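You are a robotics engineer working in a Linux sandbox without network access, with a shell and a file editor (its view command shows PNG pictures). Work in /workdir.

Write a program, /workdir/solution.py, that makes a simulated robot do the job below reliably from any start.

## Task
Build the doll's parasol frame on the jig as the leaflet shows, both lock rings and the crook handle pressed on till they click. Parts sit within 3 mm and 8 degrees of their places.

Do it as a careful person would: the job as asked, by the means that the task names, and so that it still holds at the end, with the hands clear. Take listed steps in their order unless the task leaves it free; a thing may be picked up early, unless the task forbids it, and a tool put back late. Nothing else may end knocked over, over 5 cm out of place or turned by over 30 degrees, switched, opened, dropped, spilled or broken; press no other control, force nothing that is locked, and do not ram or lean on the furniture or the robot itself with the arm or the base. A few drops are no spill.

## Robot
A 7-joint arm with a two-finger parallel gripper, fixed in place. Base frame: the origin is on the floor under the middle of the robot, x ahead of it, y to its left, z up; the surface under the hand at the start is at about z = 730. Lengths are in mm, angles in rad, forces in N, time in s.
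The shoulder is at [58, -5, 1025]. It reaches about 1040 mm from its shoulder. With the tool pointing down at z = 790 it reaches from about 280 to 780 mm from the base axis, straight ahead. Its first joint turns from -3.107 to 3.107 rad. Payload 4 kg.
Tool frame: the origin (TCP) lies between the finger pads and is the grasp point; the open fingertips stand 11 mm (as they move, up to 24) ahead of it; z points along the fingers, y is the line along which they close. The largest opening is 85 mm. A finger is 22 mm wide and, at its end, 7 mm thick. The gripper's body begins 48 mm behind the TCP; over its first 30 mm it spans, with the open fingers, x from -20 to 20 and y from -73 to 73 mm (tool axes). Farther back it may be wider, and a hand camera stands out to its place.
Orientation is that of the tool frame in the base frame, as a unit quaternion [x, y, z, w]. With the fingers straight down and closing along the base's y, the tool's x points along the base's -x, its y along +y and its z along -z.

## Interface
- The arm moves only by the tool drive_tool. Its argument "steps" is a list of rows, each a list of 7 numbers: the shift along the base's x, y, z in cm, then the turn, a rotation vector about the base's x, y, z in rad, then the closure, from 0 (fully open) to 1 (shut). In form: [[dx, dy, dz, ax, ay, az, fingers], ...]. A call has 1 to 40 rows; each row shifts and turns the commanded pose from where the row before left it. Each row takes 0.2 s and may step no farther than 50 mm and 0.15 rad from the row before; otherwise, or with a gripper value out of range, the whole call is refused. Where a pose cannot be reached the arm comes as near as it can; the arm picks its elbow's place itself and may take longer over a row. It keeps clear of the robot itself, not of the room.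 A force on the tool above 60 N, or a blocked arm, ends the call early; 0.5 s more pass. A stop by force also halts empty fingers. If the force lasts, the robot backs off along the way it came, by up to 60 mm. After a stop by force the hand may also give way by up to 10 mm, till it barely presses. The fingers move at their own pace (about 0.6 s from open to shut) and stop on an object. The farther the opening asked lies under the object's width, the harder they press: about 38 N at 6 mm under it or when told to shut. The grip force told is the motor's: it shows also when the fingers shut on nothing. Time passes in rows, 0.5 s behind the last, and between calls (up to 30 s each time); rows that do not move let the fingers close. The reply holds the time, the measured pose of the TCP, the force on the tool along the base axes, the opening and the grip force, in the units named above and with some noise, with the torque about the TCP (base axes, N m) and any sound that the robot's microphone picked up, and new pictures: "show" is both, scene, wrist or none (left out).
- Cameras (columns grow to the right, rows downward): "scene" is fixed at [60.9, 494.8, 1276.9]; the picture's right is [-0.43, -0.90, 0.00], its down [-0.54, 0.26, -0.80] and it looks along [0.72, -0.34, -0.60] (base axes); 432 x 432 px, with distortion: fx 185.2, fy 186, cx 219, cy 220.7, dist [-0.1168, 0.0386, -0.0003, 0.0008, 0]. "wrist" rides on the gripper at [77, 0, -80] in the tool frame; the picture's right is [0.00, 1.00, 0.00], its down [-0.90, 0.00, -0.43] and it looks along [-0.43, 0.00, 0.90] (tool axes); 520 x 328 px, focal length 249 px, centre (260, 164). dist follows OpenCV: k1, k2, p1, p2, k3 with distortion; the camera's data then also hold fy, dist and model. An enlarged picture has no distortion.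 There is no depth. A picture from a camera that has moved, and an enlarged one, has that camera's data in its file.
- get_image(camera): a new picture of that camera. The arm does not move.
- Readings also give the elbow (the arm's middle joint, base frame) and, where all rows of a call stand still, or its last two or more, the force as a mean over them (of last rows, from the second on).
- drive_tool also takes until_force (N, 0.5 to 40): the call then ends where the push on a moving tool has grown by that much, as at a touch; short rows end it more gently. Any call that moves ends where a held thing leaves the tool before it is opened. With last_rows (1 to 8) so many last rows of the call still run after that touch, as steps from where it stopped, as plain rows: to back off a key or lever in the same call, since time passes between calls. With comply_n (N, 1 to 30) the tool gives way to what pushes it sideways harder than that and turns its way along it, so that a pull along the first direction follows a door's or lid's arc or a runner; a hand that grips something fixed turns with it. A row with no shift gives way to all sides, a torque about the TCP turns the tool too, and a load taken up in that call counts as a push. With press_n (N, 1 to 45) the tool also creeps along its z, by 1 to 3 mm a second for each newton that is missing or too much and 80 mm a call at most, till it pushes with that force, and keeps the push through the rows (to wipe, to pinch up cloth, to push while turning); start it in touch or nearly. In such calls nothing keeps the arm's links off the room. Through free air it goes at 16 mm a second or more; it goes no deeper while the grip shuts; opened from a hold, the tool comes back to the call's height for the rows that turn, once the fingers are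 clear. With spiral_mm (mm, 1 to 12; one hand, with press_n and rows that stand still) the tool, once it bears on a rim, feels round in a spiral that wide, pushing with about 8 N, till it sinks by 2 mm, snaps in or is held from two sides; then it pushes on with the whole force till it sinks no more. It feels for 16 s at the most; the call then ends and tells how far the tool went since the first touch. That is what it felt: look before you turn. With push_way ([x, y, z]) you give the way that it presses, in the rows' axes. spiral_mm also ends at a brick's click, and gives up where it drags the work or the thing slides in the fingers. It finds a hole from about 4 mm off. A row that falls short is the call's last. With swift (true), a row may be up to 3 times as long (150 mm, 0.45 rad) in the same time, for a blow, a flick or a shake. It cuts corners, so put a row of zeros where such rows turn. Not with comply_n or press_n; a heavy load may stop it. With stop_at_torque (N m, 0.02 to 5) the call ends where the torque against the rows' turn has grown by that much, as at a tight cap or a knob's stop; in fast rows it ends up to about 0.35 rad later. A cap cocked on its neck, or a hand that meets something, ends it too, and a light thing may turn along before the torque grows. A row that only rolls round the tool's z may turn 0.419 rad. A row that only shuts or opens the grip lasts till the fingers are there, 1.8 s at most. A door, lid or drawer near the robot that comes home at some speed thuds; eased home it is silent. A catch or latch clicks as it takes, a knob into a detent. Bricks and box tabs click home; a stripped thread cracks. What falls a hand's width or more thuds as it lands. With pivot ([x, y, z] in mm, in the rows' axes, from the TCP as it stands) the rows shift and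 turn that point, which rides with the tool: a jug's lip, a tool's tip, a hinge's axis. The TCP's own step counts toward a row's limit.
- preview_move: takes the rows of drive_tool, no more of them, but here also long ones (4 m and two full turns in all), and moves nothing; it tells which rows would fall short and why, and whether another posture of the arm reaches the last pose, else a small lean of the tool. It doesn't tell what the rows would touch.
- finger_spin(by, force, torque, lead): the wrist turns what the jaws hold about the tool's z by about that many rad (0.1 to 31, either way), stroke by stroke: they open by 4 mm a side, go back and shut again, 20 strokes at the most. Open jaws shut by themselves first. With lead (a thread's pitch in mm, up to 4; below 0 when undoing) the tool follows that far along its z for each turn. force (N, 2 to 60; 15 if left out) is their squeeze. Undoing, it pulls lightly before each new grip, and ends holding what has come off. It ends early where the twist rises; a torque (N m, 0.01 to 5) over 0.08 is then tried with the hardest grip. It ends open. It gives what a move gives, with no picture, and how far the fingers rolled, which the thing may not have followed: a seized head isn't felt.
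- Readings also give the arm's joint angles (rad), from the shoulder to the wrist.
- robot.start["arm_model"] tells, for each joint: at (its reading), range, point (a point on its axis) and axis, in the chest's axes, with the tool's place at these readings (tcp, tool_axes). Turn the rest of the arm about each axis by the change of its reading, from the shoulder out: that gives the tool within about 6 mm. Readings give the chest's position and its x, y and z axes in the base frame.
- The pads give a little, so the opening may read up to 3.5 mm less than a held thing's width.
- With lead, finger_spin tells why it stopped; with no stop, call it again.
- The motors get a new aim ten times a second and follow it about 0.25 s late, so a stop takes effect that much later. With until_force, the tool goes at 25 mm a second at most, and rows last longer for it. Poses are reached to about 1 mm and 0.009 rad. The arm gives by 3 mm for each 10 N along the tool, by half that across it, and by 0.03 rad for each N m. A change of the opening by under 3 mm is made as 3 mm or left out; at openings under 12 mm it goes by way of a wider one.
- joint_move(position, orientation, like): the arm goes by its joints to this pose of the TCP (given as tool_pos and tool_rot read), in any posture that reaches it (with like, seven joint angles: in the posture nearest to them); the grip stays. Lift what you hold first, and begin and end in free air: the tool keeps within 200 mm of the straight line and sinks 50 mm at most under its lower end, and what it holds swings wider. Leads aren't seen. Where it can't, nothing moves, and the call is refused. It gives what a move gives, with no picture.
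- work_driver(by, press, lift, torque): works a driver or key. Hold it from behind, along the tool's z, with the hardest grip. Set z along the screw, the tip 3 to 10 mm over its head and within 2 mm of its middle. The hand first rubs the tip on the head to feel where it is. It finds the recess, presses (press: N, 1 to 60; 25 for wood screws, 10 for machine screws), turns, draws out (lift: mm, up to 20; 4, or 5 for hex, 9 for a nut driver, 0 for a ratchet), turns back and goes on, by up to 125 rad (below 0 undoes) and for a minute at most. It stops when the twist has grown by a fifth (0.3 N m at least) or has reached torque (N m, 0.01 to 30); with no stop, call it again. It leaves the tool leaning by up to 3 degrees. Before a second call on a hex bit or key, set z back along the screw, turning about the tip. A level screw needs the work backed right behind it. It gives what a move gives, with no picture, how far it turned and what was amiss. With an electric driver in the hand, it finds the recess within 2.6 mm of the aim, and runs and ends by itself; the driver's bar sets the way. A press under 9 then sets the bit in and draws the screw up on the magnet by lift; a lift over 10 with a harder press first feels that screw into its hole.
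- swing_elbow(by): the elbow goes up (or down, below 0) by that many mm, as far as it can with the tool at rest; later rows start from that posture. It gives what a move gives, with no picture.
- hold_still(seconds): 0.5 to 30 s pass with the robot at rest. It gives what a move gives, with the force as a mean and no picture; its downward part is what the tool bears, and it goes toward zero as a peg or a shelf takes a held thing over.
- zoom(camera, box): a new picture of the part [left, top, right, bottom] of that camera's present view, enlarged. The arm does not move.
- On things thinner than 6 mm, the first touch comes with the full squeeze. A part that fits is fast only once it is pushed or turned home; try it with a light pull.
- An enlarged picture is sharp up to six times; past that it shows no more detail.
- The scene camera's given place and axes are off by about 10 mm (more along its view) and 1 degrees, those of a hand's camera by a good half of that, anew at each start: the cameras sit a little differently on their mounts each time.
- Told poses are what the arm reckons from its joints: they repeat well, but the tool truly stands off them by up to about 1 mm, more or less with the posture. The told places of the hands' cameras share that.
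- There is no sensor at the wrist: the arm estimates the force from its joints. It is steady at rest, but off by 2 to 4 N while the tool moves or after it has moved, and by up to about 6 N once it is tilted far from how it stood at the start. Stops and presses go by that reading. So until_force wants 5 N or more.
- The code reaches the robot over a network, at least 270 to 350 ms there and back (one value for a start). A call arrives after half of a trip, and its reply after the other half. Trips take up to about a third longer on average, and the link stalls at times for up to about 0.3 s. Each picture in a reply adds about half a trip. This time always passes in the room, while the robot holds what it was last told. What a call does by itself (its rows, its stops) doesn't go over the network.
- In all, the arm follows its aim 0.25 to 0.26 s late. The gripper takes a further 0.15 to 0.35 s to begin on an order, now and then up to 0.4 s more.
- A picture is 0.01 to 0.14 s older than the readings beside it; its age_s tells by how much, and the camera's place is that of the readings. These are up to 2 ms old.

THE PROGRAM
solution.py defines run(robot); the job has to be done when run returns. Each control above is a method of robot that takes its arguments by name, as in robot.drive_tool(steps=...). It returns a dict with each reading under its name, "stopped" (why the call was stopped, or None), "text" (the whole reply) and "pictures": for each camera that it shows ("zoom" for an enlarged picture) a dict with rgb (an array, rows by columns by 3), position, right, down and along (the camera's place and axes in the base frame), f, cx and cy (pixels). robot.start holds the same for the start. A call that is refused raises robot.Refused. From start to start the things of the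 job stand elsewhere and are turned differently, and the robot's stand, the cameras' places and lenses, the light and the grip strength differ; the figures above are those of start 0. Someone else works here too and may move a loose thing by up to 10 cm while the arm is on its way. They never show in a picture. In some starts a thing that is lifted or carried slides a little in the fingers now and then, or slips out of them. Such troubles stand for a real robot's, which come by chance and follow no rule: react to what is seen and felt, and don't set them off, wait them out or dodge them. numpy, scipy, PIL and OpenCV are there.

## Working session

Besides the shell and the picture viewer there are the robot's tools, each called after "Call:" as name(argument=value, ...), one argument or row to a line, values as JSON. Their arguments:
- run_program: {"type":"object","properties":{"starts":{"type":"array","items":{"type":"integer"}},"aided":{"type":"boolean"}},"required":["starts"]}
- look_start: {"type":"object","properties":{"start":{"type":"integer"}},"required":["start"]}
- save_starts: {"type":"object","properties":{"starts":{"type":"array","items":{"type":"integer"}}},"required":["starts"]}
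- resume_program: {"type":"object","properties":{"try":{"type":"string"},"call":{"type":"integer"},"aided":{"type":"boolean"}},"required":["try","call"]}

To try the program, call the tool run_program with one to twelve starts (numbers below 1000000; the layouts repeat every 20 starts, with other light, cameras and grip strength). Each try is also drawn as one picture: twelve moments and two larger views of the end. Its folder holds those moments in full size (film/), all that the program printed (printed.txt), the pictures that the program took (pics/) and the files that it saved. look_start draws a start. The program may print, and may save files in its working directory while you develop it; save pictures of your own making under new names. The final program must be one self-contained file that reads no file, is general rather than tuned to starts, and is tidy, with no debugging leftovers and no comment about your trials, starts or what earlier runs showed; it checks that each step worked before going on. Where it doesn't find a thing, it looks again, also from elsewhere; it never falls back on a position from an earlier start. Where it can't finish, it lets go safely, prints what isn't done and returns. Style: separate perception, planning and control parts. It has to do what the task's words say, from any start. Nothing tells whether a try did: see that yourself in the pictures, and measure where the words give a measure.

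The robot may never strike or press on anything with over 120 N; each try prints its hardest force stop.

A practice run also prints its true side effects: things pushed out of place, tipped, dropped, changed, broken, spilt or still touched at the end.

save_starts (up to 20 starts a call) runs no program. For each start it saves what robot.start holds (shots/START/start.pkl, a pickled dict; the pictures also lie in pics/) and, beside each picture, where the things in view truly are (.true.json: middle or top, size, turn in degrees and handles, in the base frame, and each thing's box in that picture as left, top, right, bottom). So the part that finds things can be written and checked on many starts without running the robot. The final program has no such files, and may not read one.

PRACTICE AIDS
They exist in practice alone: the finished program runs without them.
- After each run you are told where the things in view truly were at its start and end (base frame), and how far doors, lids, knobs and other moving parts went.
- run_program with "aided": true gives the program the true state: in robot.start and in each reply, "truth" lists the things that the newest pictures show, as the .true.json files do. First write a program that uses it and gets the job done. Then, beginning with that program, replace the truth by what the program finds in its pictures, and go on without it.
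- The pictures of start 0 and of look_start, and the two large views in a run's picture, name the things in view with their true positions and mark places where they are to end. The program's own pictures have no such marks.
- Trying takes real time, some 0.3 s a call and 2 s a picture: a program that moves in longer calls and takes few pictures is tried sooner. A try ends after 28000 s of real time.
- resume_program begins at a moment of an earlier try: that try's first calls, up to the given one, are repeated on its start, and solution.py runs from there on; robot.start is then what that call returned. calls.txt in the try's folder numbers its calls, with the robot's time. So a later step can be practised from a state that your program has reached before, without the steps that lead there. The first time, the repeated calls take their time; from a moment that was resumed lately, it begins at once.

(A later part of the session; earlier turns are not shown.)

```bash
cd /workdir && cat src/20_fitting.py src/40_motion.py
```

```text
# ======================================================================================
# Perception: pictures and the fitting of shapes to them
# ======================================================================================

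NOMINAL_MOUNT = np.array([[0, -0.9029, -0.4298, 77.0], [1, 0, 0, 0], [0, -0.4298, 0.9029, -80.0], [0, 0, 0, 1]])
NOMINAL_MOUNT[:3, :3] = Rotation.from_matrix(NOMINAL_MOUNT[:3, :3]).as_matrix()


class View:
    """A picture without distortion, with the camera that took it."""

    def __init__(self, picture, mount=None, opening=85.0):
        self.focal, self.centre = picture["f"], np.array([picture["cx"], picture["cy"]], float)
        self.rgb = np.ascontiguousarray(picture["rgb"])
        if picture.get("dist") is not None and np.any(picture["dist"]):
            lens = np.array([[self.focal, 0, self.centre[0]], [0, picture.get("fy", self.focal), self.centre[1]], [0, 0, 1]])
            ideal = lens.copy()
            ideal[1, 1] = self.focal
            self.rgb = cv2.undistort(self.rgb, lens, np.asarray(picture["dist"], float), None, ideal)
        self.size = np.array(self.rgb.shape[1::-1])
        told = shift(*picture["position"])
        told[:3, :3] = Rotation.from_matrix(np.c_[picture["right"], picture["down"], picture["along"]]).as_matrix()
        self.mount = mount
        self.tool = told if mount is None else told @ inverse(NOMINAL_MOUNT)
        shapes = [] if mount is None else [pads_shape(round(opening)), links_shape(round(opening))]
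        self.fingers = [Body(shape, np.eye(4), in_hand=True) for shape in shapes]
        self.tone = cv2.GaussianBlur(np.sqrt(self.rgb.astype(np.float32) + 6), (0, 0), 0.8)
        self.noise = 0.02 + float(np.median(norm(np.diff(self.tone[::4], axis=1))))
        self._slopes = {}

    @property
    def camera(self):
        return self.tool if self.mount is None else self.tool @ self.mount.pose

    @property
    def eye(self):
        return self.camera[:3, 3]

    def pose_of(self, body):
        return self.tool @ body.pose if body.in_hand else body.pose

    def project(self, points):
        local = apply(inverse(self.camera), points)
        return self.centre + self.focal * local[..., :2] / np.maximum(local[..., 2:], 1.0) - PIXEL_MIDDLE

    def rays(self, pixels):
        flat = (np.asarray(pixels, float) + PIXEL_MIDDLE - self.centre) / self.focal
        return unit(np.concatenate([flat, np.ones_like(flat[..., :1])], -1) @ self.camera[:3, :3].T)

    def on_level(self, pixels, z):
        rays = self.rays(pixels)
        return self.eye + rays * (z - self.eye[2]) / np.minimum(rays[..., 2:], -1e-3)

    def scale_at(self, point):
        """Pixels for each mm at that point."""
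        return self.focal / max(apply(inverse(self.camera), point)[2], 20.0)

    def frames(self, pixels, border=2):
        return np.all((pixels >= border) & (pixels <= self.size - 1 - border), -1)

    def hidden(self, points, bodies, margin=0.4):
        """Which points the fingers or the given bodies hide."""
        hidden = np.zeros(len(points), bool)
        for body in [*bodies, *self.fingers]:
            back = inverse(self.pose_of(body))
            grown = FINGER_MARGIN if body in self.fingers else margin
            hidden |= body.shape.hides(apply(back, points), apply(back, self.eye), grown)
        return hidden

    def edge_samples(self, body, others=(), spacing=5.0, border=2):
        """Points on the body's visible edges (own frame), their pixels and the edges' normals there."""
        pose = self.pose_of(body)
        eye = apply(inverse(pose), self.eye)
        edges = body.shape.outline(eye)
        lengths = norm(np.diff(self.project(apply(pose, edges)), axis=1)[:, 0])
        ends = np.cumsum(np.minimum(lengths, 1500))
        marks = np.arange(spacing / 2, ends[-1], spacing)
        which = np.searchsorted(ends, marks)
        part = 1 - (ends[which] - marks) / np.minimum(lengths[which], 1500)
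        along = edges[which, 1] - edges[which, 0]
        points = edges[which, 0] + part[:, None] * along
        pixels = self.project(apply(pose, points))
        keep = np.flatnonzero(self.frames(pixels, border))
        keep = keep[~body.shape.hides(points[keep], eye)]
        keep = keep[~self.hidden(apply(pose, points[keep]), [other for other in others if other is not body], -0.12)]
        tangents = unit(self.project(apply(pose, points[keep] + 0.01 * unit(along[keep]))) - pixels[keep])
        return points[keep], pixels[keep], tangents[:, ::-1] * [1, -1]

    def steps(self, pixels, normals, reach):
        """The brightness or colour steps along each normal: their offsets and their strengths (0 to 1)."""
        offsets = np.arange(-reach - 2, reach + 3, dtype=np.float32)
        profile = 0
        for aside in (-1.5, 0, 1.5):
            start = pixels + aside * normals[:, ::-1] * [1, -1]
            grid = (start[:, None] + offsets[None, :, None] * normals[:, None]).astype(np.float32)
            profile = profile + cv2.remap(self.tone, grid, None, cv2.INTER_LINEAR, borderMode=cv2.BORDER_REPLICATE)
        slope = norm(profile[:, 2:] - profile[:, :-2]) / 6
        before, middle, after = slope[:, :-2], slope[:, 1:-1], slope[:, 2:]
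        peak = (middle >= before) & (middle > after)
        where = offsets[2:-2] + 0.5 * (before - after) / np.minimum(before - 2 * middle + after, -1e-6) * peak
        strength = peak * middle ** 2 / (middle ** 2 + (3 * self.noise) ** 2) * (middle > 1.2 * self.noise)
        best = np.argsort(-middle * peak, 1)[:, :6]
        return np.take_along_axis(where, best, 1), np.take_along_axis(strength, best, 1)

    def slope_maps(self, shrink):
        """For eight directions, how well an edge across that direction shows near each pixel of the shrunk picture."""
        if shrink not in self._slopes:
            tone = cv2.resize(self.tone, None, fx=1 / shrink, fy=1 / shrink, interpolation=cv2.INTER_AREA)
            dx, dy = cv2.Scharr(tone, -1, 1, 0) / 32, cv2.Scharr(tone, -1, 0, 1) / 32
            xx, yy, xy = (dx * dx).sum(2), (dy * dy).sum(2), (dx * dy).sum(2)
            strength = (xx + yy) / (xx + yy + (0.25 + self.noise) ** 2)
            angle = 0.5 * np.arctan2(2 * xy, xx - yy)
            maps = [strength * np.cos(angle - k * np.pi / 8) ** 8 for k in range(8)]
            maps = [cv2.GaussianBlur(m.astype(np.float32), (0, 0), 0.7) for m in maps]
            self._slopes[shrink] = np.array(maps) - 0.7 * np.mean(maps, 0)
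        return self._slopes[shrink]


PIXEL_MIDDLE = 0.5
FINGER_MARGIN = 1.0
SAMPLES_PER_VIEW = 60


def pixel_rates(view, body, points, normals):
    """How far the samples move along their normals as the body, the camera's mount and the tool are nudged."""
    to_camera = inverse(view.camera) @ view.pose_of(body)
    local = apply(to_camera, points)
    across = np.c_[normals, -np.sum(normals * local[:, :2], 1) / local[:, 2]] * view.focal / local[:, 2:]
    own = across @ to_camera[:3, :3]
    return np.c_[own, np.cross(points, own)], -np.c_[across, np.cross(local, across)]


def fit(views, bodies, others=(), reach=8.0, mount_slack=None, wobble=0.0, finest=1.0):
    """Moves the bodies until their edges lie on those in the pictures, and scores each from 0 to 1.

    reach is how far off (pixels) they may be at first. With mount_slack the hand camera's mount is
    fitted too; with wobble (mm) each picture may have been taken that far from its told place.
    """
    mount = views[0].mount
    movers = [*bodies, *([mount] if mount_slack is not None else [])]
    slack = np.concatenate([body.slack for body in bodies] + [mount_slack] * (mount_slack is not None)
                           + [np.r_[[wobble] * 3, [wobble / 600] * 3]] * len(views))
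    free = slack > 0
    origins, told = [mover.pose for mover in movers], [view.tool for view in views]
    total = np.zeros(len(slack))
    rounds = max(int(np.ceil(np.log2(max(reach / finest, 1)))), 1)
    normal = np.eye(free.sum())
    for width in [*np.geomspace(reach / 1.5, finest, rounds + 1), finest]:
        rates, places, strengths, shares, owners = [], [], [], [], []
        for v, view in enumerate(views):
            for b, body in enumerate(bodies):
                points, pixels, normals = view.edge_samples(body, [*others, *bodies], 4.0 + width)
                if not len(points):
                    continue
                rate = np.zeros((len(points), len(slack)))
                rate[:, 6 * b:6 * b + 6], by_camera = pixel_rates(view, body, points, normals)
                if mount_slack is not None:
                    rate[:, 6 * len(bodies):6 * len(movers)] = by_camera
                if not body.in_hand:
                    rate[:, 6 * (len(movers) + v):6 * (len(movers) + v + 1)] = by_camera
                where, strength = view.steps(pixels, normals, int(2.5 * width) + 1)
                rates.append(rate[:, free] * slack[free])
                places.append(where)
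                strengths.append(strength)
                shares.append(np.full(len(points), min(1.0, SAMPLES_PER_VIEW / len(points))))
                owners.append(np.full(len(points), b))
        if not rates:
            for body in bodies:
                body.score, body.spread = 0.0, np.array(body.slack, float)
            break
        rates, places, strengths, shares, owners = map(np.concatenate, (rates, places, strengths, shares, owners))
        step, so_far = np.zeros(free.sum()), total[free] / slack[free]
        for _ in range(8):
            likeness = strengths * np.exp(-0.5 * ((places - (rates @ step)[:, None]) / width) ** 2)
            support = likeness.sum(1)
            aim = (likeness * places).sum(1) / np.maximum(support, 1e-9)
            weight = shares * support / (support + 0.25) / (0.6 * width) ** 2
            normal = rates.T @ (rates * weight[:, None]) + np.eye(len(step))
            step = np.linalg.solve(normal, rates.T @ (weight * aim) - so_far)
        total[free] += step * slack[free]
        for k, (mover, origin) in enumerate(zip(movers, origins)):
            mover.pose = nudged(origin, total[6 * k:6 * k + 6])
        if wobble:
            for k, (view, tool) in enumerate(zip(views, told), len(movers)):
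                view.tool = nudged(tool @ mount.pose, total[6 * k:6 * k + 6]) @ inverse(mount.pose)
        spread = np.zeros(len(slack))
        spread[free] = np.sqrt(np.diag(np.linalg.inv(normal))) * slack[free]
        for b, body in enumerate(bodies):
            mine = owners == b
            body.score = float(likeness[mine].max(1).sum() / (mine.sum() + 5))
            body.spread = spread[6 * b:6 * b + 6]
    for view, tool in zip(views, told):
        view.tool = tool
    return total[6 * len(movers):].reshape(-1, 6)


# ======================================================================================
# Planning: the arm's postures and its routes
# ======================================================================================

SHOULDER = np.array([60.0, 0.0, 1024.6])
UPPER_ARM, FOREARM, HAND_LENGTH = 420.7, 314.4, 309.5
JOINT_LOW = np.array([-3.05, -2.2, -3.05, 0.035, -3.05, -2.04, -3.05])
JOINT_HIGH = np.array([3.05, 2.2, 3.05, 2.53, 3.05, 2.04, 3.05])
LINKS = ((0, 0, 0), (0, -11.8, UPPER_ARM), (0, 0, 0), (0, 12.8, FOREARM), (0, 0, 0), (0, 0, HAND_LENGTH), (0, 0, 0))
ROW_SHIFT, ROW_TURN = 44.0, 0.135
UNUSABLE = 1e3


def joint_turns(index, angles):
    """The rotations of one joint for a batch of angles, and its axis."""
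    c, s, zero, one = np.cos(angles), np.sin(angles), np.zeros_like(angles), np.ones_like(angles)
    if index % 2:
        return np.stack([c, zero, s, zero, one, zero, -s, zero, c], 1).reshape(-1, 3, 3), np.array([0, 1.0, 0])
    sign = 1.0 if index == 0 else -1.0
    return np.stack([c, -sign * s, zero, sign * s, c, zero, zero, zero, one], 1).reshape(-1, 3, 3), sign * UP


def forward(joints):
    """For a batch of postures: the tool's poses, the Jacobians (m, rad) and the elbows."""
    axes, place = np.tile(np.eye(3), (len(joints), 1, 1)), np.tile(SHOULDER, (len(joints), 1))
    hinges, places = [], []
    for index, link in enumerate(LINKS):
        turns, axis = joint_turns(index, joints[:, index])
        hinges.append(axes @ axis)
        places.append(place)
        axes = axes @ turns
        place = place + axes @ np.array(link, float)
    hinges, places = np.stack(hinges, 1), np.stack(places, 1)
    poses = np.tile(np.eye(4), (len(joints), 1, 1))
    poses[:, :3, :3], poses[:, :3, 3] = axes * [-1, -1, 1], place
    jacobians = np.concatenate([np.cross(hinges, place[:, None] - places) / 1000, hinges], 2).transpose(0, 2, 1)
    return poses, jacobians, places[:, 3]


def wrist_of(pose):
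    return pose[:3, 3] - HAND_LENGTH * pose[:3, 2]


def postures(pose):
    """Postures, elbow up, that put the tool near this pose."""
    reach = wrist_of(pose) - SHOULDER
    distance = norm(reach)
    if not 250 < distance < UPPER_ARM + FOREARM - 3:
        return np.zeros((0, 7))
    out = reach / distance
    along = (distance ** 2 + UPPER_ARM ** 2 - FOREARM ** 2) / (2 * distance)
    up = unit(UP - out * out[2])
    swivels = np.linspace(-0.9, 0.9, 13)[:, None]
    elbows = along * out + np.sqrt(UPPER_ARM ** 2 - along ** 2) * (np.cos(swivels) * up + np.sin(swivels) * np.cross(out, up))
    forwards = np.where(elbows[:, :2] @ out[:2] > -40, 1, -1)
    q1 = np.arctan2(elbows[:, 1] * forwards, elbows[:, 0] * forwards)
    q2 = np.arccos(elbows[:, 2] / UPPER_ARM) * forwards
    axes = joint_turns(0, q1)[0] @ joint_turns(1, q2)[0]
    forearm = np.einsum("nij,ni->nj", axes, unit(reach - elbows))
    q3, q4 = np.arctan2(-forearm[:, 1], forearm[:, 0]), np.arccos(forearm[:, 2])
    axes = axes @ joint_turns(2, q3)[0] @ joint_turns(3, q4)[0]
    rest = axes.transpose(0, 2, 1) @ (pose[:3, :3] * [-1, -1, 1])
    q5, q6 = -np.arctan2(rest[:, 1, 2], rest[:, 0, 2]), np.arccos(np.clip(rest[:, 2, 2], -1, 1))
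    q7 = -np.arctan2(rest[:, 2, 1], -rest[:, 2, 0])
    plain = np.c_[q1, q2, q3, q4, q5, q6, q7]
    return np.vstack([plain, np.c_[plain[:, :4], wrap(q5 + np.pi), -q6, wrap(q7 + np.pi)]])


def strain(joints, jacobians, elbows):
    """How near each posture is to a joint's end, to a singularity or to the bench."""
    room = np.minimum(joints - JOINT_LOW, JOINT_HIGH - joints)
    ease = np.sqrt(np.maximum(np.linalg.eigvalsh(jacobians @ jacobians.transpose(0, 2, 1))[:, 0], 1e-9))
    cost = 2 * np.sum(np.maximum(1 - room / 0.35, 0) ** 2, 1) + (0.06 / ease) ** 2
    cost += np.maximum(1 - (elbows[:, 2] - SHOULDER[2]) / 200, 0) ** 2
    return cost + UNUSABLE * ((room.min(1) < 0.06) | (ease < 0.018) | (elbows[:, 2] < SHOULDER[2] + 30))


def track(joints, path):
    """Follows a path of poses from a batch of postures as the arm would: last postures, worst strains."""
    joints, worst = joints.copy(), np.zeros(len(joints))
    for pose in path:
        for _ in range(6):
            poses, jacobians, elbows = forward(joints)
            turns = Rotation.from_matrix(pose[:3, :3] @ poses[:, :3, :3].transpose(0, 2, 1)).as_rotvec()
            errors = np.c_[(pose[:3, 3] - poses[:, :3, 3]) / 1000, turns]
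            if np.all((norm(errors) < 0.004) | (worst >= UNUSABLE)):
                break
            damped = jacobians @ jacobians.transpose(0, 2, 1) + 1e-4 * np.eye(6)
            steps = np.einsum("nij,ni->nj", jacobians, np.linalg.solve(damped, errors[..., None])[..., 0])
            joints += steps * np.minimum(1, 0.3 / np.maximum(np.abs(steps).max(1, keepdims=True), 1e-9))
        worst = np.maximum(worst, strain(joints, jacobians, elbows) + UNUSABLE * (norm(errors) > 0.006))
        if worst.min() >= UNUSABLE:
            break
    return joints, worst


def side_and_slant(pose):
    """Splits a tool's orientation into its camera's bearing and a slant away from straight down."""
    upright = swing(pose[:3, 2], -UP) @ pose
    return yaw_of(upright), rotation_vector(inverse(upright) @ pose)


def blend(start, end, parts, long_way=False):
    """Poses between two tool poses; the tool turns about the vertical the short or the long way round."""
    (side0, slant0), (side1, slant1) = side_and_slant(start), side_and_slant(end)
    sweep = wrap(side1 - side0)
    sweep -= long_way * 2 * np.pi * np.sign(sweep)
    return [shift(*(start[:3, 3] + part * (end[:3, 3] - start[:3, 3]))) @ tool_axes(side0 + part * sweep)
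            @ turn(slant0 + part * (slant1 - slant0)) for part in parts]


def stretch(start, end, row_shift=ROW_SHIFT, long_way=False, eased=True):
    """The poses of the rows from one pose to another, starting and ending gently."""
    probe = blend(start, end, (0, 0.02, 0.5, 0.52, 0.98, 1), long_way)
    angle = 50 * max(gap(a, b)[1] for a, b in zip(probe[::2], probe[1::2]))
    full = max(norm(end[:3, 3] - start[:3, 3]) / row_shift, angle / ROW_TURN, 0.01)
    count = int(np.ceil(full + 1.5 * eased))
    speeds = np.minimum(1, (np.minimum(np.arange(count), np.arange(count)[::-1]) + 1) / 2.5) if eased else np.ones(count)
    while speeds.max() * full > speeds.sum():
        speeds = np.insert(speeds, len(speeds) // 2, speeds.max())
    return blend(start, end, np.cumsum(speeds) / speeds.sum(), long_way)


def through(poses, row_shift=ROW_SHIFT):
    return [poses[0]] + [pose for start, end in zip(poses, poses[1:]) for pose in stretch(start, end, row_shift, eased=False)]


def surface_points(shape, spacing=4.0):
    """Points along a shape's edges and round sides."""
    edges = np.concatenate([shape.outline(eye) for eye in np.diag([1e4, 1e4, 1e4])[:1 + bool(len(shape.barrels))]])
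    points = [np.linspace(a, b, int(norm(b - a) / spacing) + 2) for a, b in edges]
    points = np.vstack([*points, shape.corners])
    return points[np.unique(np.round(points / (0.6 * spacing)), axis=0, return_index=True)[1]]


@functools.cache
def skin(shape):
    return surface_points(shape)


class Obstacles:
    """The table and the things on it, as the hand and its load must keep clear of them."""

    def __init__(self, bodies):
        self.bodies = list(bodies)
        self.points = np.vstack([np.zeros((0, 3))] + [apply(body.pose, skin(body.shape)) for body in self.bodies])
        self.boxes = [apply(body.pose, body.shape.corners) for body in self.bodies]
        self.boxes = [(corners.min(0), corners.max(0)) for corners in self.boxes]

    def room(self, shape, pose, limit=20.0):
        """How far a shape at this pose stays from everything, up to the limit."""
        corners = apply(pose, shape.corners)
        low, high = corners.min(0) - limit, corners.max(0) + limit
        room = min(limit, corners[:, 2].min() - TABLE_Z)
        near = self.points[np.all((self.points > low) & (self.points < high), 1)]
        if len(near):
            room = min(room, shape.clearance(apply(inverse(pose), near), limit).min())
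        for body, (start, end) in zip(self.bodies, self.boxes):
            inside = corners[np.all((corners > start - limit) & (corners < end + limit), 1)]
            if len(inside):
                room = min(room, body.shape.clearance(apply(inverse(body.pose), inside), limit).min())
        return room

    def room_on(self, path, carried, limit=20.0, give_up=-np.inf):
        """The least room along a path of tool poses for the bodies that ride with the tool."""
        least = limit
        for pose, body in itertools.product(path, carried):
            least = min(least, self.room(body.shape, pose @ body.pose, least))
            if least < give_up:
                break
        return least


def hand_bodies(opening):
    """The pads and the rest of the hand."""
    return [Body(shape(round(opening)), np.eye(4), in_hand=True) for shape in (pads_shape, bulk_shape)]


def work_strain(work):
    """The least strain with which any posture gets through these tool poses."""
    starts = postures(work[0])
    return track(starts, through(work, 60))[1].min() if len(starts) else UNUSABLE


def lifted(pose, height):
    """The pose raised to this height, and drawn in or out where the arm needs that."""
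    if height <= pose[2, 3]:
        return pose
    pose = raised(pose, height - pose[2, 3])
    reach = wrist_of(pose) - SHOULDER
    flat = np.clip(norm(reach[:2]), 230, np.sqrt(max(700 ** 2 - reach[2] ** 2, 230 ** 2)))
    return shift(*(unit(reach[:2]) * flat - reach[:2])) @ pose


@dataclass
class Route:
    """Rows to drive, then (if the posture has to change) a move by the joints, then more rows."""
    first: list
    swap: tuple = None
    last: list = field(default_factory=list)


def plan_route(start, joints, work, obstacles, carried):
    """A free route to the first of the poses `work` that ends in a posture fit for them all."""
    goal, job, now = work[0], through(work, 60), np.array([joints], float)
    ends = obstacles.room_on([start, goal], carried)
    needed, least = min(12.0, 0.7 * ends), work_strain(work)
    lowest = max(start[2, 3], goal[2, 3])
    heights = [h for h in TABLE_Z + np.array([90, 130, 180, 240, 290, 340]) if h > lowest + 15]

    def free(corners, long_way=False):
        legs = [stretch(a, b, 14, long_way and k == len(corners) // 2 - 1, False)
                for k, (a, b) in enumerate(zip(corners, corners[1:]))]
        return all(obstacles.room_on(leg, carried, needed + 1, needed) >= needed for leg in legs)

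    def rows(corners, long_way=False):
        return [pose for k, (a, b) in enumerate(zip(corners, corners[1:])) if max(gap(a, b)) > 1e-4
                for pose in stretch(a, b, ROW_SHIFT, long_way and k == len(corners) // 2 - 1)]

    fallback = None
    for height in [0, lowest, *heights]:
        corners = [start, lifted(start, height), lifted(goal, height), goal]
        for long_way in (False, True):
            path = rows(corners, long_way)
            arrived, on_way = track(now, path)
            if on_way[0] < 12 and free(corners, long_way):
                at_work = track(arrived, job)[1][0]
                if at_work < least + 1.0:
                    return Route(path)
                if at_work < 6 and fallback is None:
                    fallback = Route(path)
    for height in [lowest, *heights]:
        above, over = lifted(start, height), lifted(goal, height)
        risen, rising = track(now, rows([start, above]))
        options = postures(over)
        if rising[0] >= max(UNUSABLE, track(now, [start])[1][0] + 1) or not len(options):
            continue
        options = track(options, [over])[0]
        costs = track(options, [over, *rows([over, goal]), *job])[1] + 0.15 * np.abs(options - risen).max(1)
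        if costs.min() >= UNUSABLE or not (free([start, above]) and free([over, goal])):
            continue
        for best in np.argsort(costs)[:3]:
            sweep = forward(np.linspace(risen[0], options[best], 40))[0]
            if costs[best] < UNUSABLE and obstacles.room_on(sweep, carried, 41, 40) >= 40:
                return Route(rows([start, above]), (over, options[best]), rows([over, goal]))
    return fallback
```

```bash
cd /workdir && cat src/45_handling.py src/50_arm.py src/60_job.py
```

```text
# ======================================================================================
# Planning: grips, the ways to and from the parts' places, and viewpoints
# ======================================================================================

HOVER = 38.0
STEEPEST = 62 * DEG
PAD_ROOM, BULK_ROOM = 0.6, 3.0


@dataclass
class Way:
    """How the hand takes or leaves a part that has this pose: its path down, and the posture that it needs."""
    grip: Grip
    pose: np.ndarray
    path: list
    joints: np.ndarray
    cost: float


def easiest_posture(tool, joints):
    """What it costs to hold the tool at this pose, coming from these joints, and the posture for it."""
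    options = postures(tool) if tool[2, 2] < -np.cos(STEEPEST) else []
    if not len(options):
        return UNUSABLE, joints
    costs = strain(options, *forward(options)[1:]) + 0.2 * np.abs(options - joints).max(1)
    return costs.min(), options[costs.argmin()]


def crowding(obstacles, path, opening):
    """What it costs to pass this near to the things around."""
    pads, bulk = hand_bodies(opening)
    poses = through(path, 6)[::-1]
    if obstacles.room_on(poses, [pads], 2, PAD_ROOM) < PAD_ROOM:
        return UNUSABLE
    room = obstacles.room_on(poses, [bulk], 14, BULK_ROOM)
    return UNUSABLE if room < BULK_ROOM else ((14 - room) / 8) ** 2


def cheapest(ways, extra_cost):
    """The best usable way; extra_cost is slow, and is asked only about ways that may still win."""
    best = None
    for way in sorted(ways, key=lambda way: way.cost):
        if way.cost >= (UNUSABLE if best is None else best.cost - 0.3):
            break
        way.cost += extra_cost(way)
        if way.cost < (UNUSABLE if best is None else best.cost):
            best = way
    return best


def approach(tool, height=HOVER):
    """The path down to a grip, along the pads' faces."""
    across = tool[:3, 1]
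    return [shift(*(height * unit(UP - across * across[2]))) @ tool, tool]


def ways_at(poses, grip, joints, height):
    for pose in poses:
        tool = pose @ grip.pose
        cost, posture = easiest_posture(tool, joints)
        yield Way(grip, pose, approach(tool, height), posture, cost + 6 * tool[2, 1] ** 2)


def way_to_take(part, grip, others, joints):
    """The best way to take a part with this grip; `others` are the obstacles without the part."""
    itself = Obstacles([part])

    def extra_cost(way):
        if crowding(itself, way.path, grip.opening) >= UNUSABLE or work_strain(way.path) >= UNUSABLE:
            return UNUSABLE
        return max(crowding(others, way.path, grip.opening), crowding(others, way.path[1:], grip.width))

    return cheapest(ways_at([part.pose @ twin for twin in part.kind.twins], grip, joints, HOVER), extra_cost)


def way_to_leave(poses, height, grip, others, joints):
    """The best way to lower a part, held with this grip, from that height into one of the poses."""
    def extra_cost(way):
        opened = crowding(others, approach(way.path[1]), grip.opening)
        if opened >= UNUSABLE or work_strain(way.path) >= UNUSABLE:
            return UNUSABLE
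        return max(opened, crowding(others, way.path, grip.width))

    return cheapest(ways_at(poses, grip, joints, height), extra_cost)


def plan_transfer(part, poses, height, others, joints):
    """The way to take a part so that it can be lowered into one of the poses, or None."""
    best, least = None, UNUSABLE
    for grip in sorted(part.kind.grips, key=lambda grip: grip.cost):
        if grip.cost > least - 1.5:
            break
        take = way_to_take(part, grip, others, joints)
        leave = take and way_to_leave(poses, height, grip, others, take.joints)
        if leave and grip.cost + take.cost + leave.cost < least:
            best, least = take, grip.cost + take.cost + leave.cost
    return best


def viewpoint(point, distance, side, elevation):
    """The tool's pose that shows the point from that side, a little above the fingers."""
    eye = point + distance * (heading(side) * np.cos(elevation) + UP * np.sin(elevation))
    axes = tool_axes(side, 76 * DEG - elevation)
    return shift(*(eye - apply(axes, NOMINAL_MOUNT[:3, 3]))) @ axes


def plan_view(point, distance, elevation, obstacles, joints, carried, side=None, avoid=()):
    """A free viewpoint that the arm gets to easily: near the given side, and away from the sides to avoid."""
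    ways = []
    for azimuth, slant in itertools.product(np.arange(0, 360, 15) * DEG, (0, 15, -15)):
        tool = viewpoint(point, distance, azimuth, elevation + slant * DEG)
        cost, posture = easiest_posture(tool, joints)
        cost += abs(slant) / 15 + sum(6 * max(0, 1 - abs(wrap(azimuth - other)) / 1.5) for other in avoid)
        ways.append(Way(None, tool, [tool], posture, cost + (0 if side is None else 4 * wrap(azimuth - side) ** 2)))

    def extra_cost(way):
        eye = apply(way.pose, NOMINAL_MOUNT[:3, 3])
        sight = point + np.linspace(0.2, 1, 25)[:, None] * (eye - point)
        blocked = any(body.shape.clearance(apply(inverse(body.pose), sight), 15).min() < 12 for body in obstacles.bodies)
        return 1.5 * blocked + UNUSABLE * (obstacles.room_on(way.path, carried, 21, 20) < 20)

    best = cheapest(ways, extra_cost)
    return best and best.pose


# ======================================================================================
# Control: the arm, its gripper and its camera
# ======================================================================================

class Setback(Exception):
    """A step did not go as planned; it may be tried again."""


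class Arm:
    def __init__(self, robot):
        self.robot = robot
        self.mount = Body(None, NOMINAL_MOUNT.copy())
        self.closure = 0.0
        self._note(robot.start)
        self.aim = self.pose

    def _note(self, reply):
        self.reply = reply
        self.pose = shift(*reply["tool_pos"])
        self.pose[:3, :3] = Rotation.from_quat(reply["tool_rot"]).as_matrix()
        self.joints = np.array(reply["joint angles"], float)
        self.opening = float(reply["width"])
        self.force = np.array(reply["force"], float)

    def drive(self, path, **options):
        """Drives a row to each pose of the path. Returns why it stopped short, if it did."""
        for first in range(0, len(path), 40):
            rows, last = [], self.aim
            for pose in path[first:first + 40]:
                turning = rotation_vector(pose[:3, :3] @ last[:3, :3].T)
                rows.append([*map(float, (pose[:3, 3] - last[:3, 3]) / 10), *map(float, turning), self.closure])
                last = pose
            self._note(self.robot.drive_tool(steps=rows, **options))
            off, askew = gap(self.pose, last)
            if self.reply["stopped"] or off > 12 or askew > 0.06:
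                self.aim = self.pose
                return self.reply["stopped"] or "fell short"
            self.aim = last
        return None

    def move(self, goal, row_shift=ROW_SHIFT):
        """Goes straight to a pose through free air."""
        stopped = self.drive(stretch(self.aim, goal, row_shift))
        if stopped:
            raise Setback(f"the arm stopped on its way: {stopped}")

    def follow(self, route):
        stopped = self.drive(route.first)
        if route.swap and not stopped:
            pose, like = route.swap
            quaternion = Rotation.from_matrix(pose[:3, :3]).as_quat()
            try:
                self._note(self.robot.joint_move(position=pose[:3, 3].tolist(), orientation=quaternion.tolist(),
                                                 like=like.tolist()))
            except self.robot.Refused as refusal:
                raise Setback(f"the arm can't change its posture: {refusal}") from None
            stopped = self.reply["stopped"]
            self.aim = self.pose if stopped else pose
            stopped = stopped or self.drive(route.last)
        if stopped:
            raise Setback(f"the arm stopped on its way: {stopped}")

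    def set_opening(self, opening):
        self.closure = float(np.clip(1 - opening / MAX_OPENING, 0, 1))
        self.drive([self.aim])

    def picture(self, points=None, margin=6.0):
        """A picture from the hand's camera, enlarged to show these points with a margin (mm) round them."""
        box = None if points is None else self._box(np.atleast_2d(points), margin)
        reply = self.robot.get_image(camera="wrist") if box is None else self.robot.zoom(camera="wrist", box=box)
        view = View(reply["pictures"]["wrist" if box is None else "zoom"], self.mount, self.opening)
        drift = twist_between(self.aim, view.tool)
        if norm(drift[:3]) < 3:
            self.aim = nudged(self.aim, 0.5 * drift)
        return view

    def _box(self, points, margin):
        whole = self.robot.start["pictures"]["wrist"]
        size = np.array(whole["rgb"].shape[1::-1], float)
        local = apply(inverse(self.aim @ self.mount.pose), points)
        depth = np.maximum(local[:, 2:], 30)
        pixels = [whole["cx"], whole["cy"]] + whole["f"] * local[:, :2] / depth
        low = np.clip((pixels - margin * whole["f"] / depth).min(0), 0, size)
        high = np.clip((pixels + margin * whole["f"] / depth).max(0), 0, size)
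        share = max(((high - low) / size).max() / 1.1, 1 / 6.6)
        if share > 0.85:
            return None
        corner = np.clip((low + high - share * size) / 2, 0, (1 - share) * size)
        return [int(value) for value in (*corner, *(corner + share * size))]


# ======================================================================================
# Control: the builder's skills
# ======================================================================================

LYING_SLACK = np.array([2, 2, 0.3, 0.004, 0.004, 0.08])
HELD_SLACK = np.array([2, 0.4, 2, 0.008, 0.08, 0.01])
SEATED_SLACK = np.array([1, 1, 1.5, 0.02, 0.02, 0.06])
LOCAL_SLACK = np.array([0.5, 0.5, 0.3, 0, 0, 0])
SEEN = 0.4


def slack_for(kind, slack):
    """Round parts show no turn about their axis."""
    return slack * [1, 1, 1, 1, 1, kind.turns > 0]


@dataclass
class Step:
    """A part's place on the jig: how high above it the part is lined up, where its way down is tight,
    and the force with which it must be pressed home."""
    kind: Kind
    place: np.ndarray
    height: float
    tight: tuple = ()
    press: float = 0.0


class Builder:
    def __init__(self, robot):
        self.arm = Arm(robot)
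        self.jig = self.board = self.rack = self.leaflet = None
        self.parts = []

    @property
    def held(self):
        return next((part for part in self.parts if part.in_hand), None)

    def things(self, without=None):
        bodies = [self.jig, self.board, self.rack, self.leaflet, *self.parts]
        return [body for body in bodies if body is not None and body is not without and not body.in_hand]

    def carried(self):
        return hand_bodies(MAX_OPENING * (1 - self.arm.closure) if self.held is None else self.grip.width) \
            + [self.held] * (self.held is not None)

    def travel(self, work):
        route = plan_route(self.arm.aim, self.arm.joints, work, Obstacles(self.things()), self.carried())
        if route is None:
            raise Setback("there is no free route")
        self.arm.follow(route)

    def look(self, points, distance, elevation, side=None, avoid=(), margin=6.0):
        """Goes to see the points from a free viewpoint."""
        points = np.atleast_2d(points)
        middle = (points.min(0) + points.max(0)) / 2
        pose = plan_view(middle, distance, elevation, Obstacles(self.things()), self.arm.joints, self.carried(), side, avoid)
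        if pose is None:
            raise Setback("there is no free viewpoint")
        self.travel([pose])
        return self.arm.picture(points, margin)

    def calibrate(self):
        """Finds the jig's exact pose, and how the camera truly sits on the hand."""
        views, centre = [], apply(self.jig.pose, [0, 0, 110])
        for turned, distance, elevation in ((-2, 200, 52), (-0.9, 290, 62), (0.4, 190, 72), (1.9, 200, 48)):
            views.append(self.look(centre, distance, elevation * DEG, bearing(centre) + turned, margin=200))
        self.jig.slack = (5, 5, 0, 0, 0, 0.03)
        fit(views, [self.jig], reach=12, mount_slack=[5, 5, 5, 0.01, 0.01, 0.01], wobble=0.4)

    def lower(self, tool, tight=(), force=8.0, past=2.0):
        """Goes straight down past a tool pose until it feels a touch. Returns how high above the pose it ended."""
        top = self.arm.aim[2, 3] - tool[2, 3]
        self.arm.drive([raised(tool, top)])
        heights = [top]
        while heights[-1] > -past:
            slow = any(-2 < heights[-1] - level < 6 for level in (*tight, 0))
            heights.append(max(heights[-1] - (1.3 if slow else 5), -past))
        self.arm.drive([raised(tool, height) for height in heights[1:]], until_force=force)
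        return self.arm.pose[2, 3] - tool[2, 3]

    def take(self, part, way):
        arm, grip = self.arm, way.grip
        arm.closure = 1 - grip.opening / MAX_OPENING
        self.travel(way.path)
        part.pose, part.slack = way.pose, slack_for(part.kind, LYING_SLACK)
        view = arm.picture(apply(part.pose, part.shape.corners))
        fit([view], [part], self.things(), 3 * view.scale_at(part.middle))
        if part.score < SEEN:
            raise Setback(f"the {part.kind.name} isn't where it was")
        hover, tool = approach(part.pose @ grip.pose)
        arm.drive([hover])
        if arm.drive(stretch(hover, tool, 5, eased=False) + [tool], until_force=8):
            raise Setback(f"the hand touched something on its way to the {part.kind.name}")
        arm.set_opening(0)
        if abs(arm.opening - grip.width + 1) > 3:
            raise Setback(f"the fingers missed the {part.kind.name}")
        part.pose, part.in_hand, self.grip = inverse(grip.pose), True, grip
        arm.drive(stretch(arm.aim, raised(arm.aim, HOVER), 10))

    def sight(self, part, points):
        """Measures how the part sits in the hand, and where the jig stands as the arm now reckons."""
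        jig = Body(JIG, self.jig.pose, LOCAL_SLACK)
        view = self.arm.picture(np.vstack([apply(self.arm.aim @ part.pose, part.shape.corners), points]), 4)
        part.slack = slack_for(part.kind, HELD_SLACK) + [0, 0, 0, 0, 0, 0.1 * (part.kind.turns > 1)]
        fit([view], [part, jig], self.things(self.jig), 2 * view.scale_at(view.tool[:3, 3]))
        return jig.pose @ inverse(self.jig.pose)

    def put(self, part, step, goal):
        arm = self.arm
        grip = Grip(inverse(part.pose), self.grip.width, 0)
        way = way_to_leave([goal @ twin for twin in part.kind.twins], step.height, grip, Obstacles(self.things()), arm.joints)
        if way is None:
            raise Setback(f"the {part.kind.name} sits badly in the hand")
        self.travel(way.path)
        marks = apply(self.jig.pose, circle(6, STICK_TOP - 12, 4) if part.kind.turns != 1 or part.kind is CROOK else circle(140, 40, 6))
        offset = self.sight(part, marks)
        tool = offset @ way.pose @ inverse(part.pose)
        above = self.lower(tool, step.tight, step.press or 8.0, 2 + step.press / 3)
        print(part.kind.name, "ended", round(above, 1))
        if above > 2:
            raise Setback(f"the {part.kind.name} is stuck")
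        arm.drive([tool])
        arm.set_opening(grip.opening)
        part.pose, part.in_hand, part.placed = way.pose, False, True
        arm.move(raised(tool, HOVER), 15)
        view = arm.picture(apply(part.pose, part.shape.corners))
        part.pose, part.slack = offset @ part.pose, slack_for(part.kind, SEATED_SLACK)
        fit([view], [part], self.things(), 2 * view.scale_at(part.middle))
        part.pose = inverse(offset) @ part.pose

    def goal_of(self, step):
        """The step's place in the base frame; a rod's pin follows its hub's slot."""
        goal = self.jig.pose @ step.place
        if step.kind not in (RIB, STRETCHER):
            return goal
        hub = next(part for part in self.parts if part.kind is (NOTCH if step.kind is RIB else RUNNER))
        aside = PIN_RADIUS * wrap(yaw_of(hub.pose) - yaw_of(goal), SIXTH)
        return goal @ shift(y=aside) @ turn_z(-aside / (118 if step.kind is RIB else 84))

    def build(self, step):
        goal = self.goal_of(step)
        part = min((part for part in self.parts if part.kind is step.kind and not part.placed), key=lambda p: norm(p.middle[:2]))
        poses = [goal @ twin for twin in part.kind.twins]
        way = plan_transfer(part, poses, step.height, Obstacles(self.things(part)), self.arm.joints)
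        if way is None:
            lanes = [self.rack.pose @ place for kind, place in ON_RACK if kind is part.kind]
            lanes = [lane for lane in lanes if all(gap(lane, other.pose)[0] > 20 for other in self.parts)]
            lanes = sorted(lanes, key=lambda lane: norm(lane[:2, 3]))[:1]
            way = plan_transfer(part, lanes, 22, Obstacles(self.things(part)), self.arm.joints)
            if way is None:
                print("no way for", part.kind.name)
                return
            self.take(part, way)
            way = way_to_leave(lanes, 22, way.grip, Obstacles(self.things()), self.arm.joints)
            self.travel(way.path)
            self.lower(way.path[1])
            self.arm.drive([way.path[1]])
            self.arm.set_opening(way.grip.opening)
            part.pose, part.in_hand = way.pose, False
            self.arm.move(raised(way.path[1], HOVER), 15)
            way = plan_transfer(part, poses, step.height, Obstacles(self.things(part)), self.arm.joints)
        self.take(part, way)
        self.put(part, step, goal)


# ======================================================================================
# The job
# ======================================================================================

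def on_stick(kind, z, tight=(), press=0.0, gap_above=7.0):
    return Step(kind, shift(z=z), STICK_TOP + gap_above - z, tuple(level - z for level in tight), press)


def spokes(kind, z, slope):
    return [Step(kind, turn_z(k * SIXTH) @ shift(PIN_RADIUS, 0, z) @ turn_y(slope), 22.0, (7,)) for k in range(6)]


LEAFLET_STEPS = [
    on_stick(NOTCH, 34, (200, 170)),
    *spokes(RIB, 44.5, 0.3 * DEG),
    on_stick(RING, 48.5, (58,), 30),
    on_stick(SLEEVE, 58, (200, 170)),
    on_stick(RUNNER, 80, (200, 170)),
    *spokes(STRETCHER, 90.5, 28 * DEG),
    on_stick(RING, 94.5, (124,), 30),
    on_stick(CUP, 160, (190,)),
    on_stick(COLLAR, 173, (200,), gap_above=14),
    on_stick(CROOK, 184, (200,), 30, 20),
]
```

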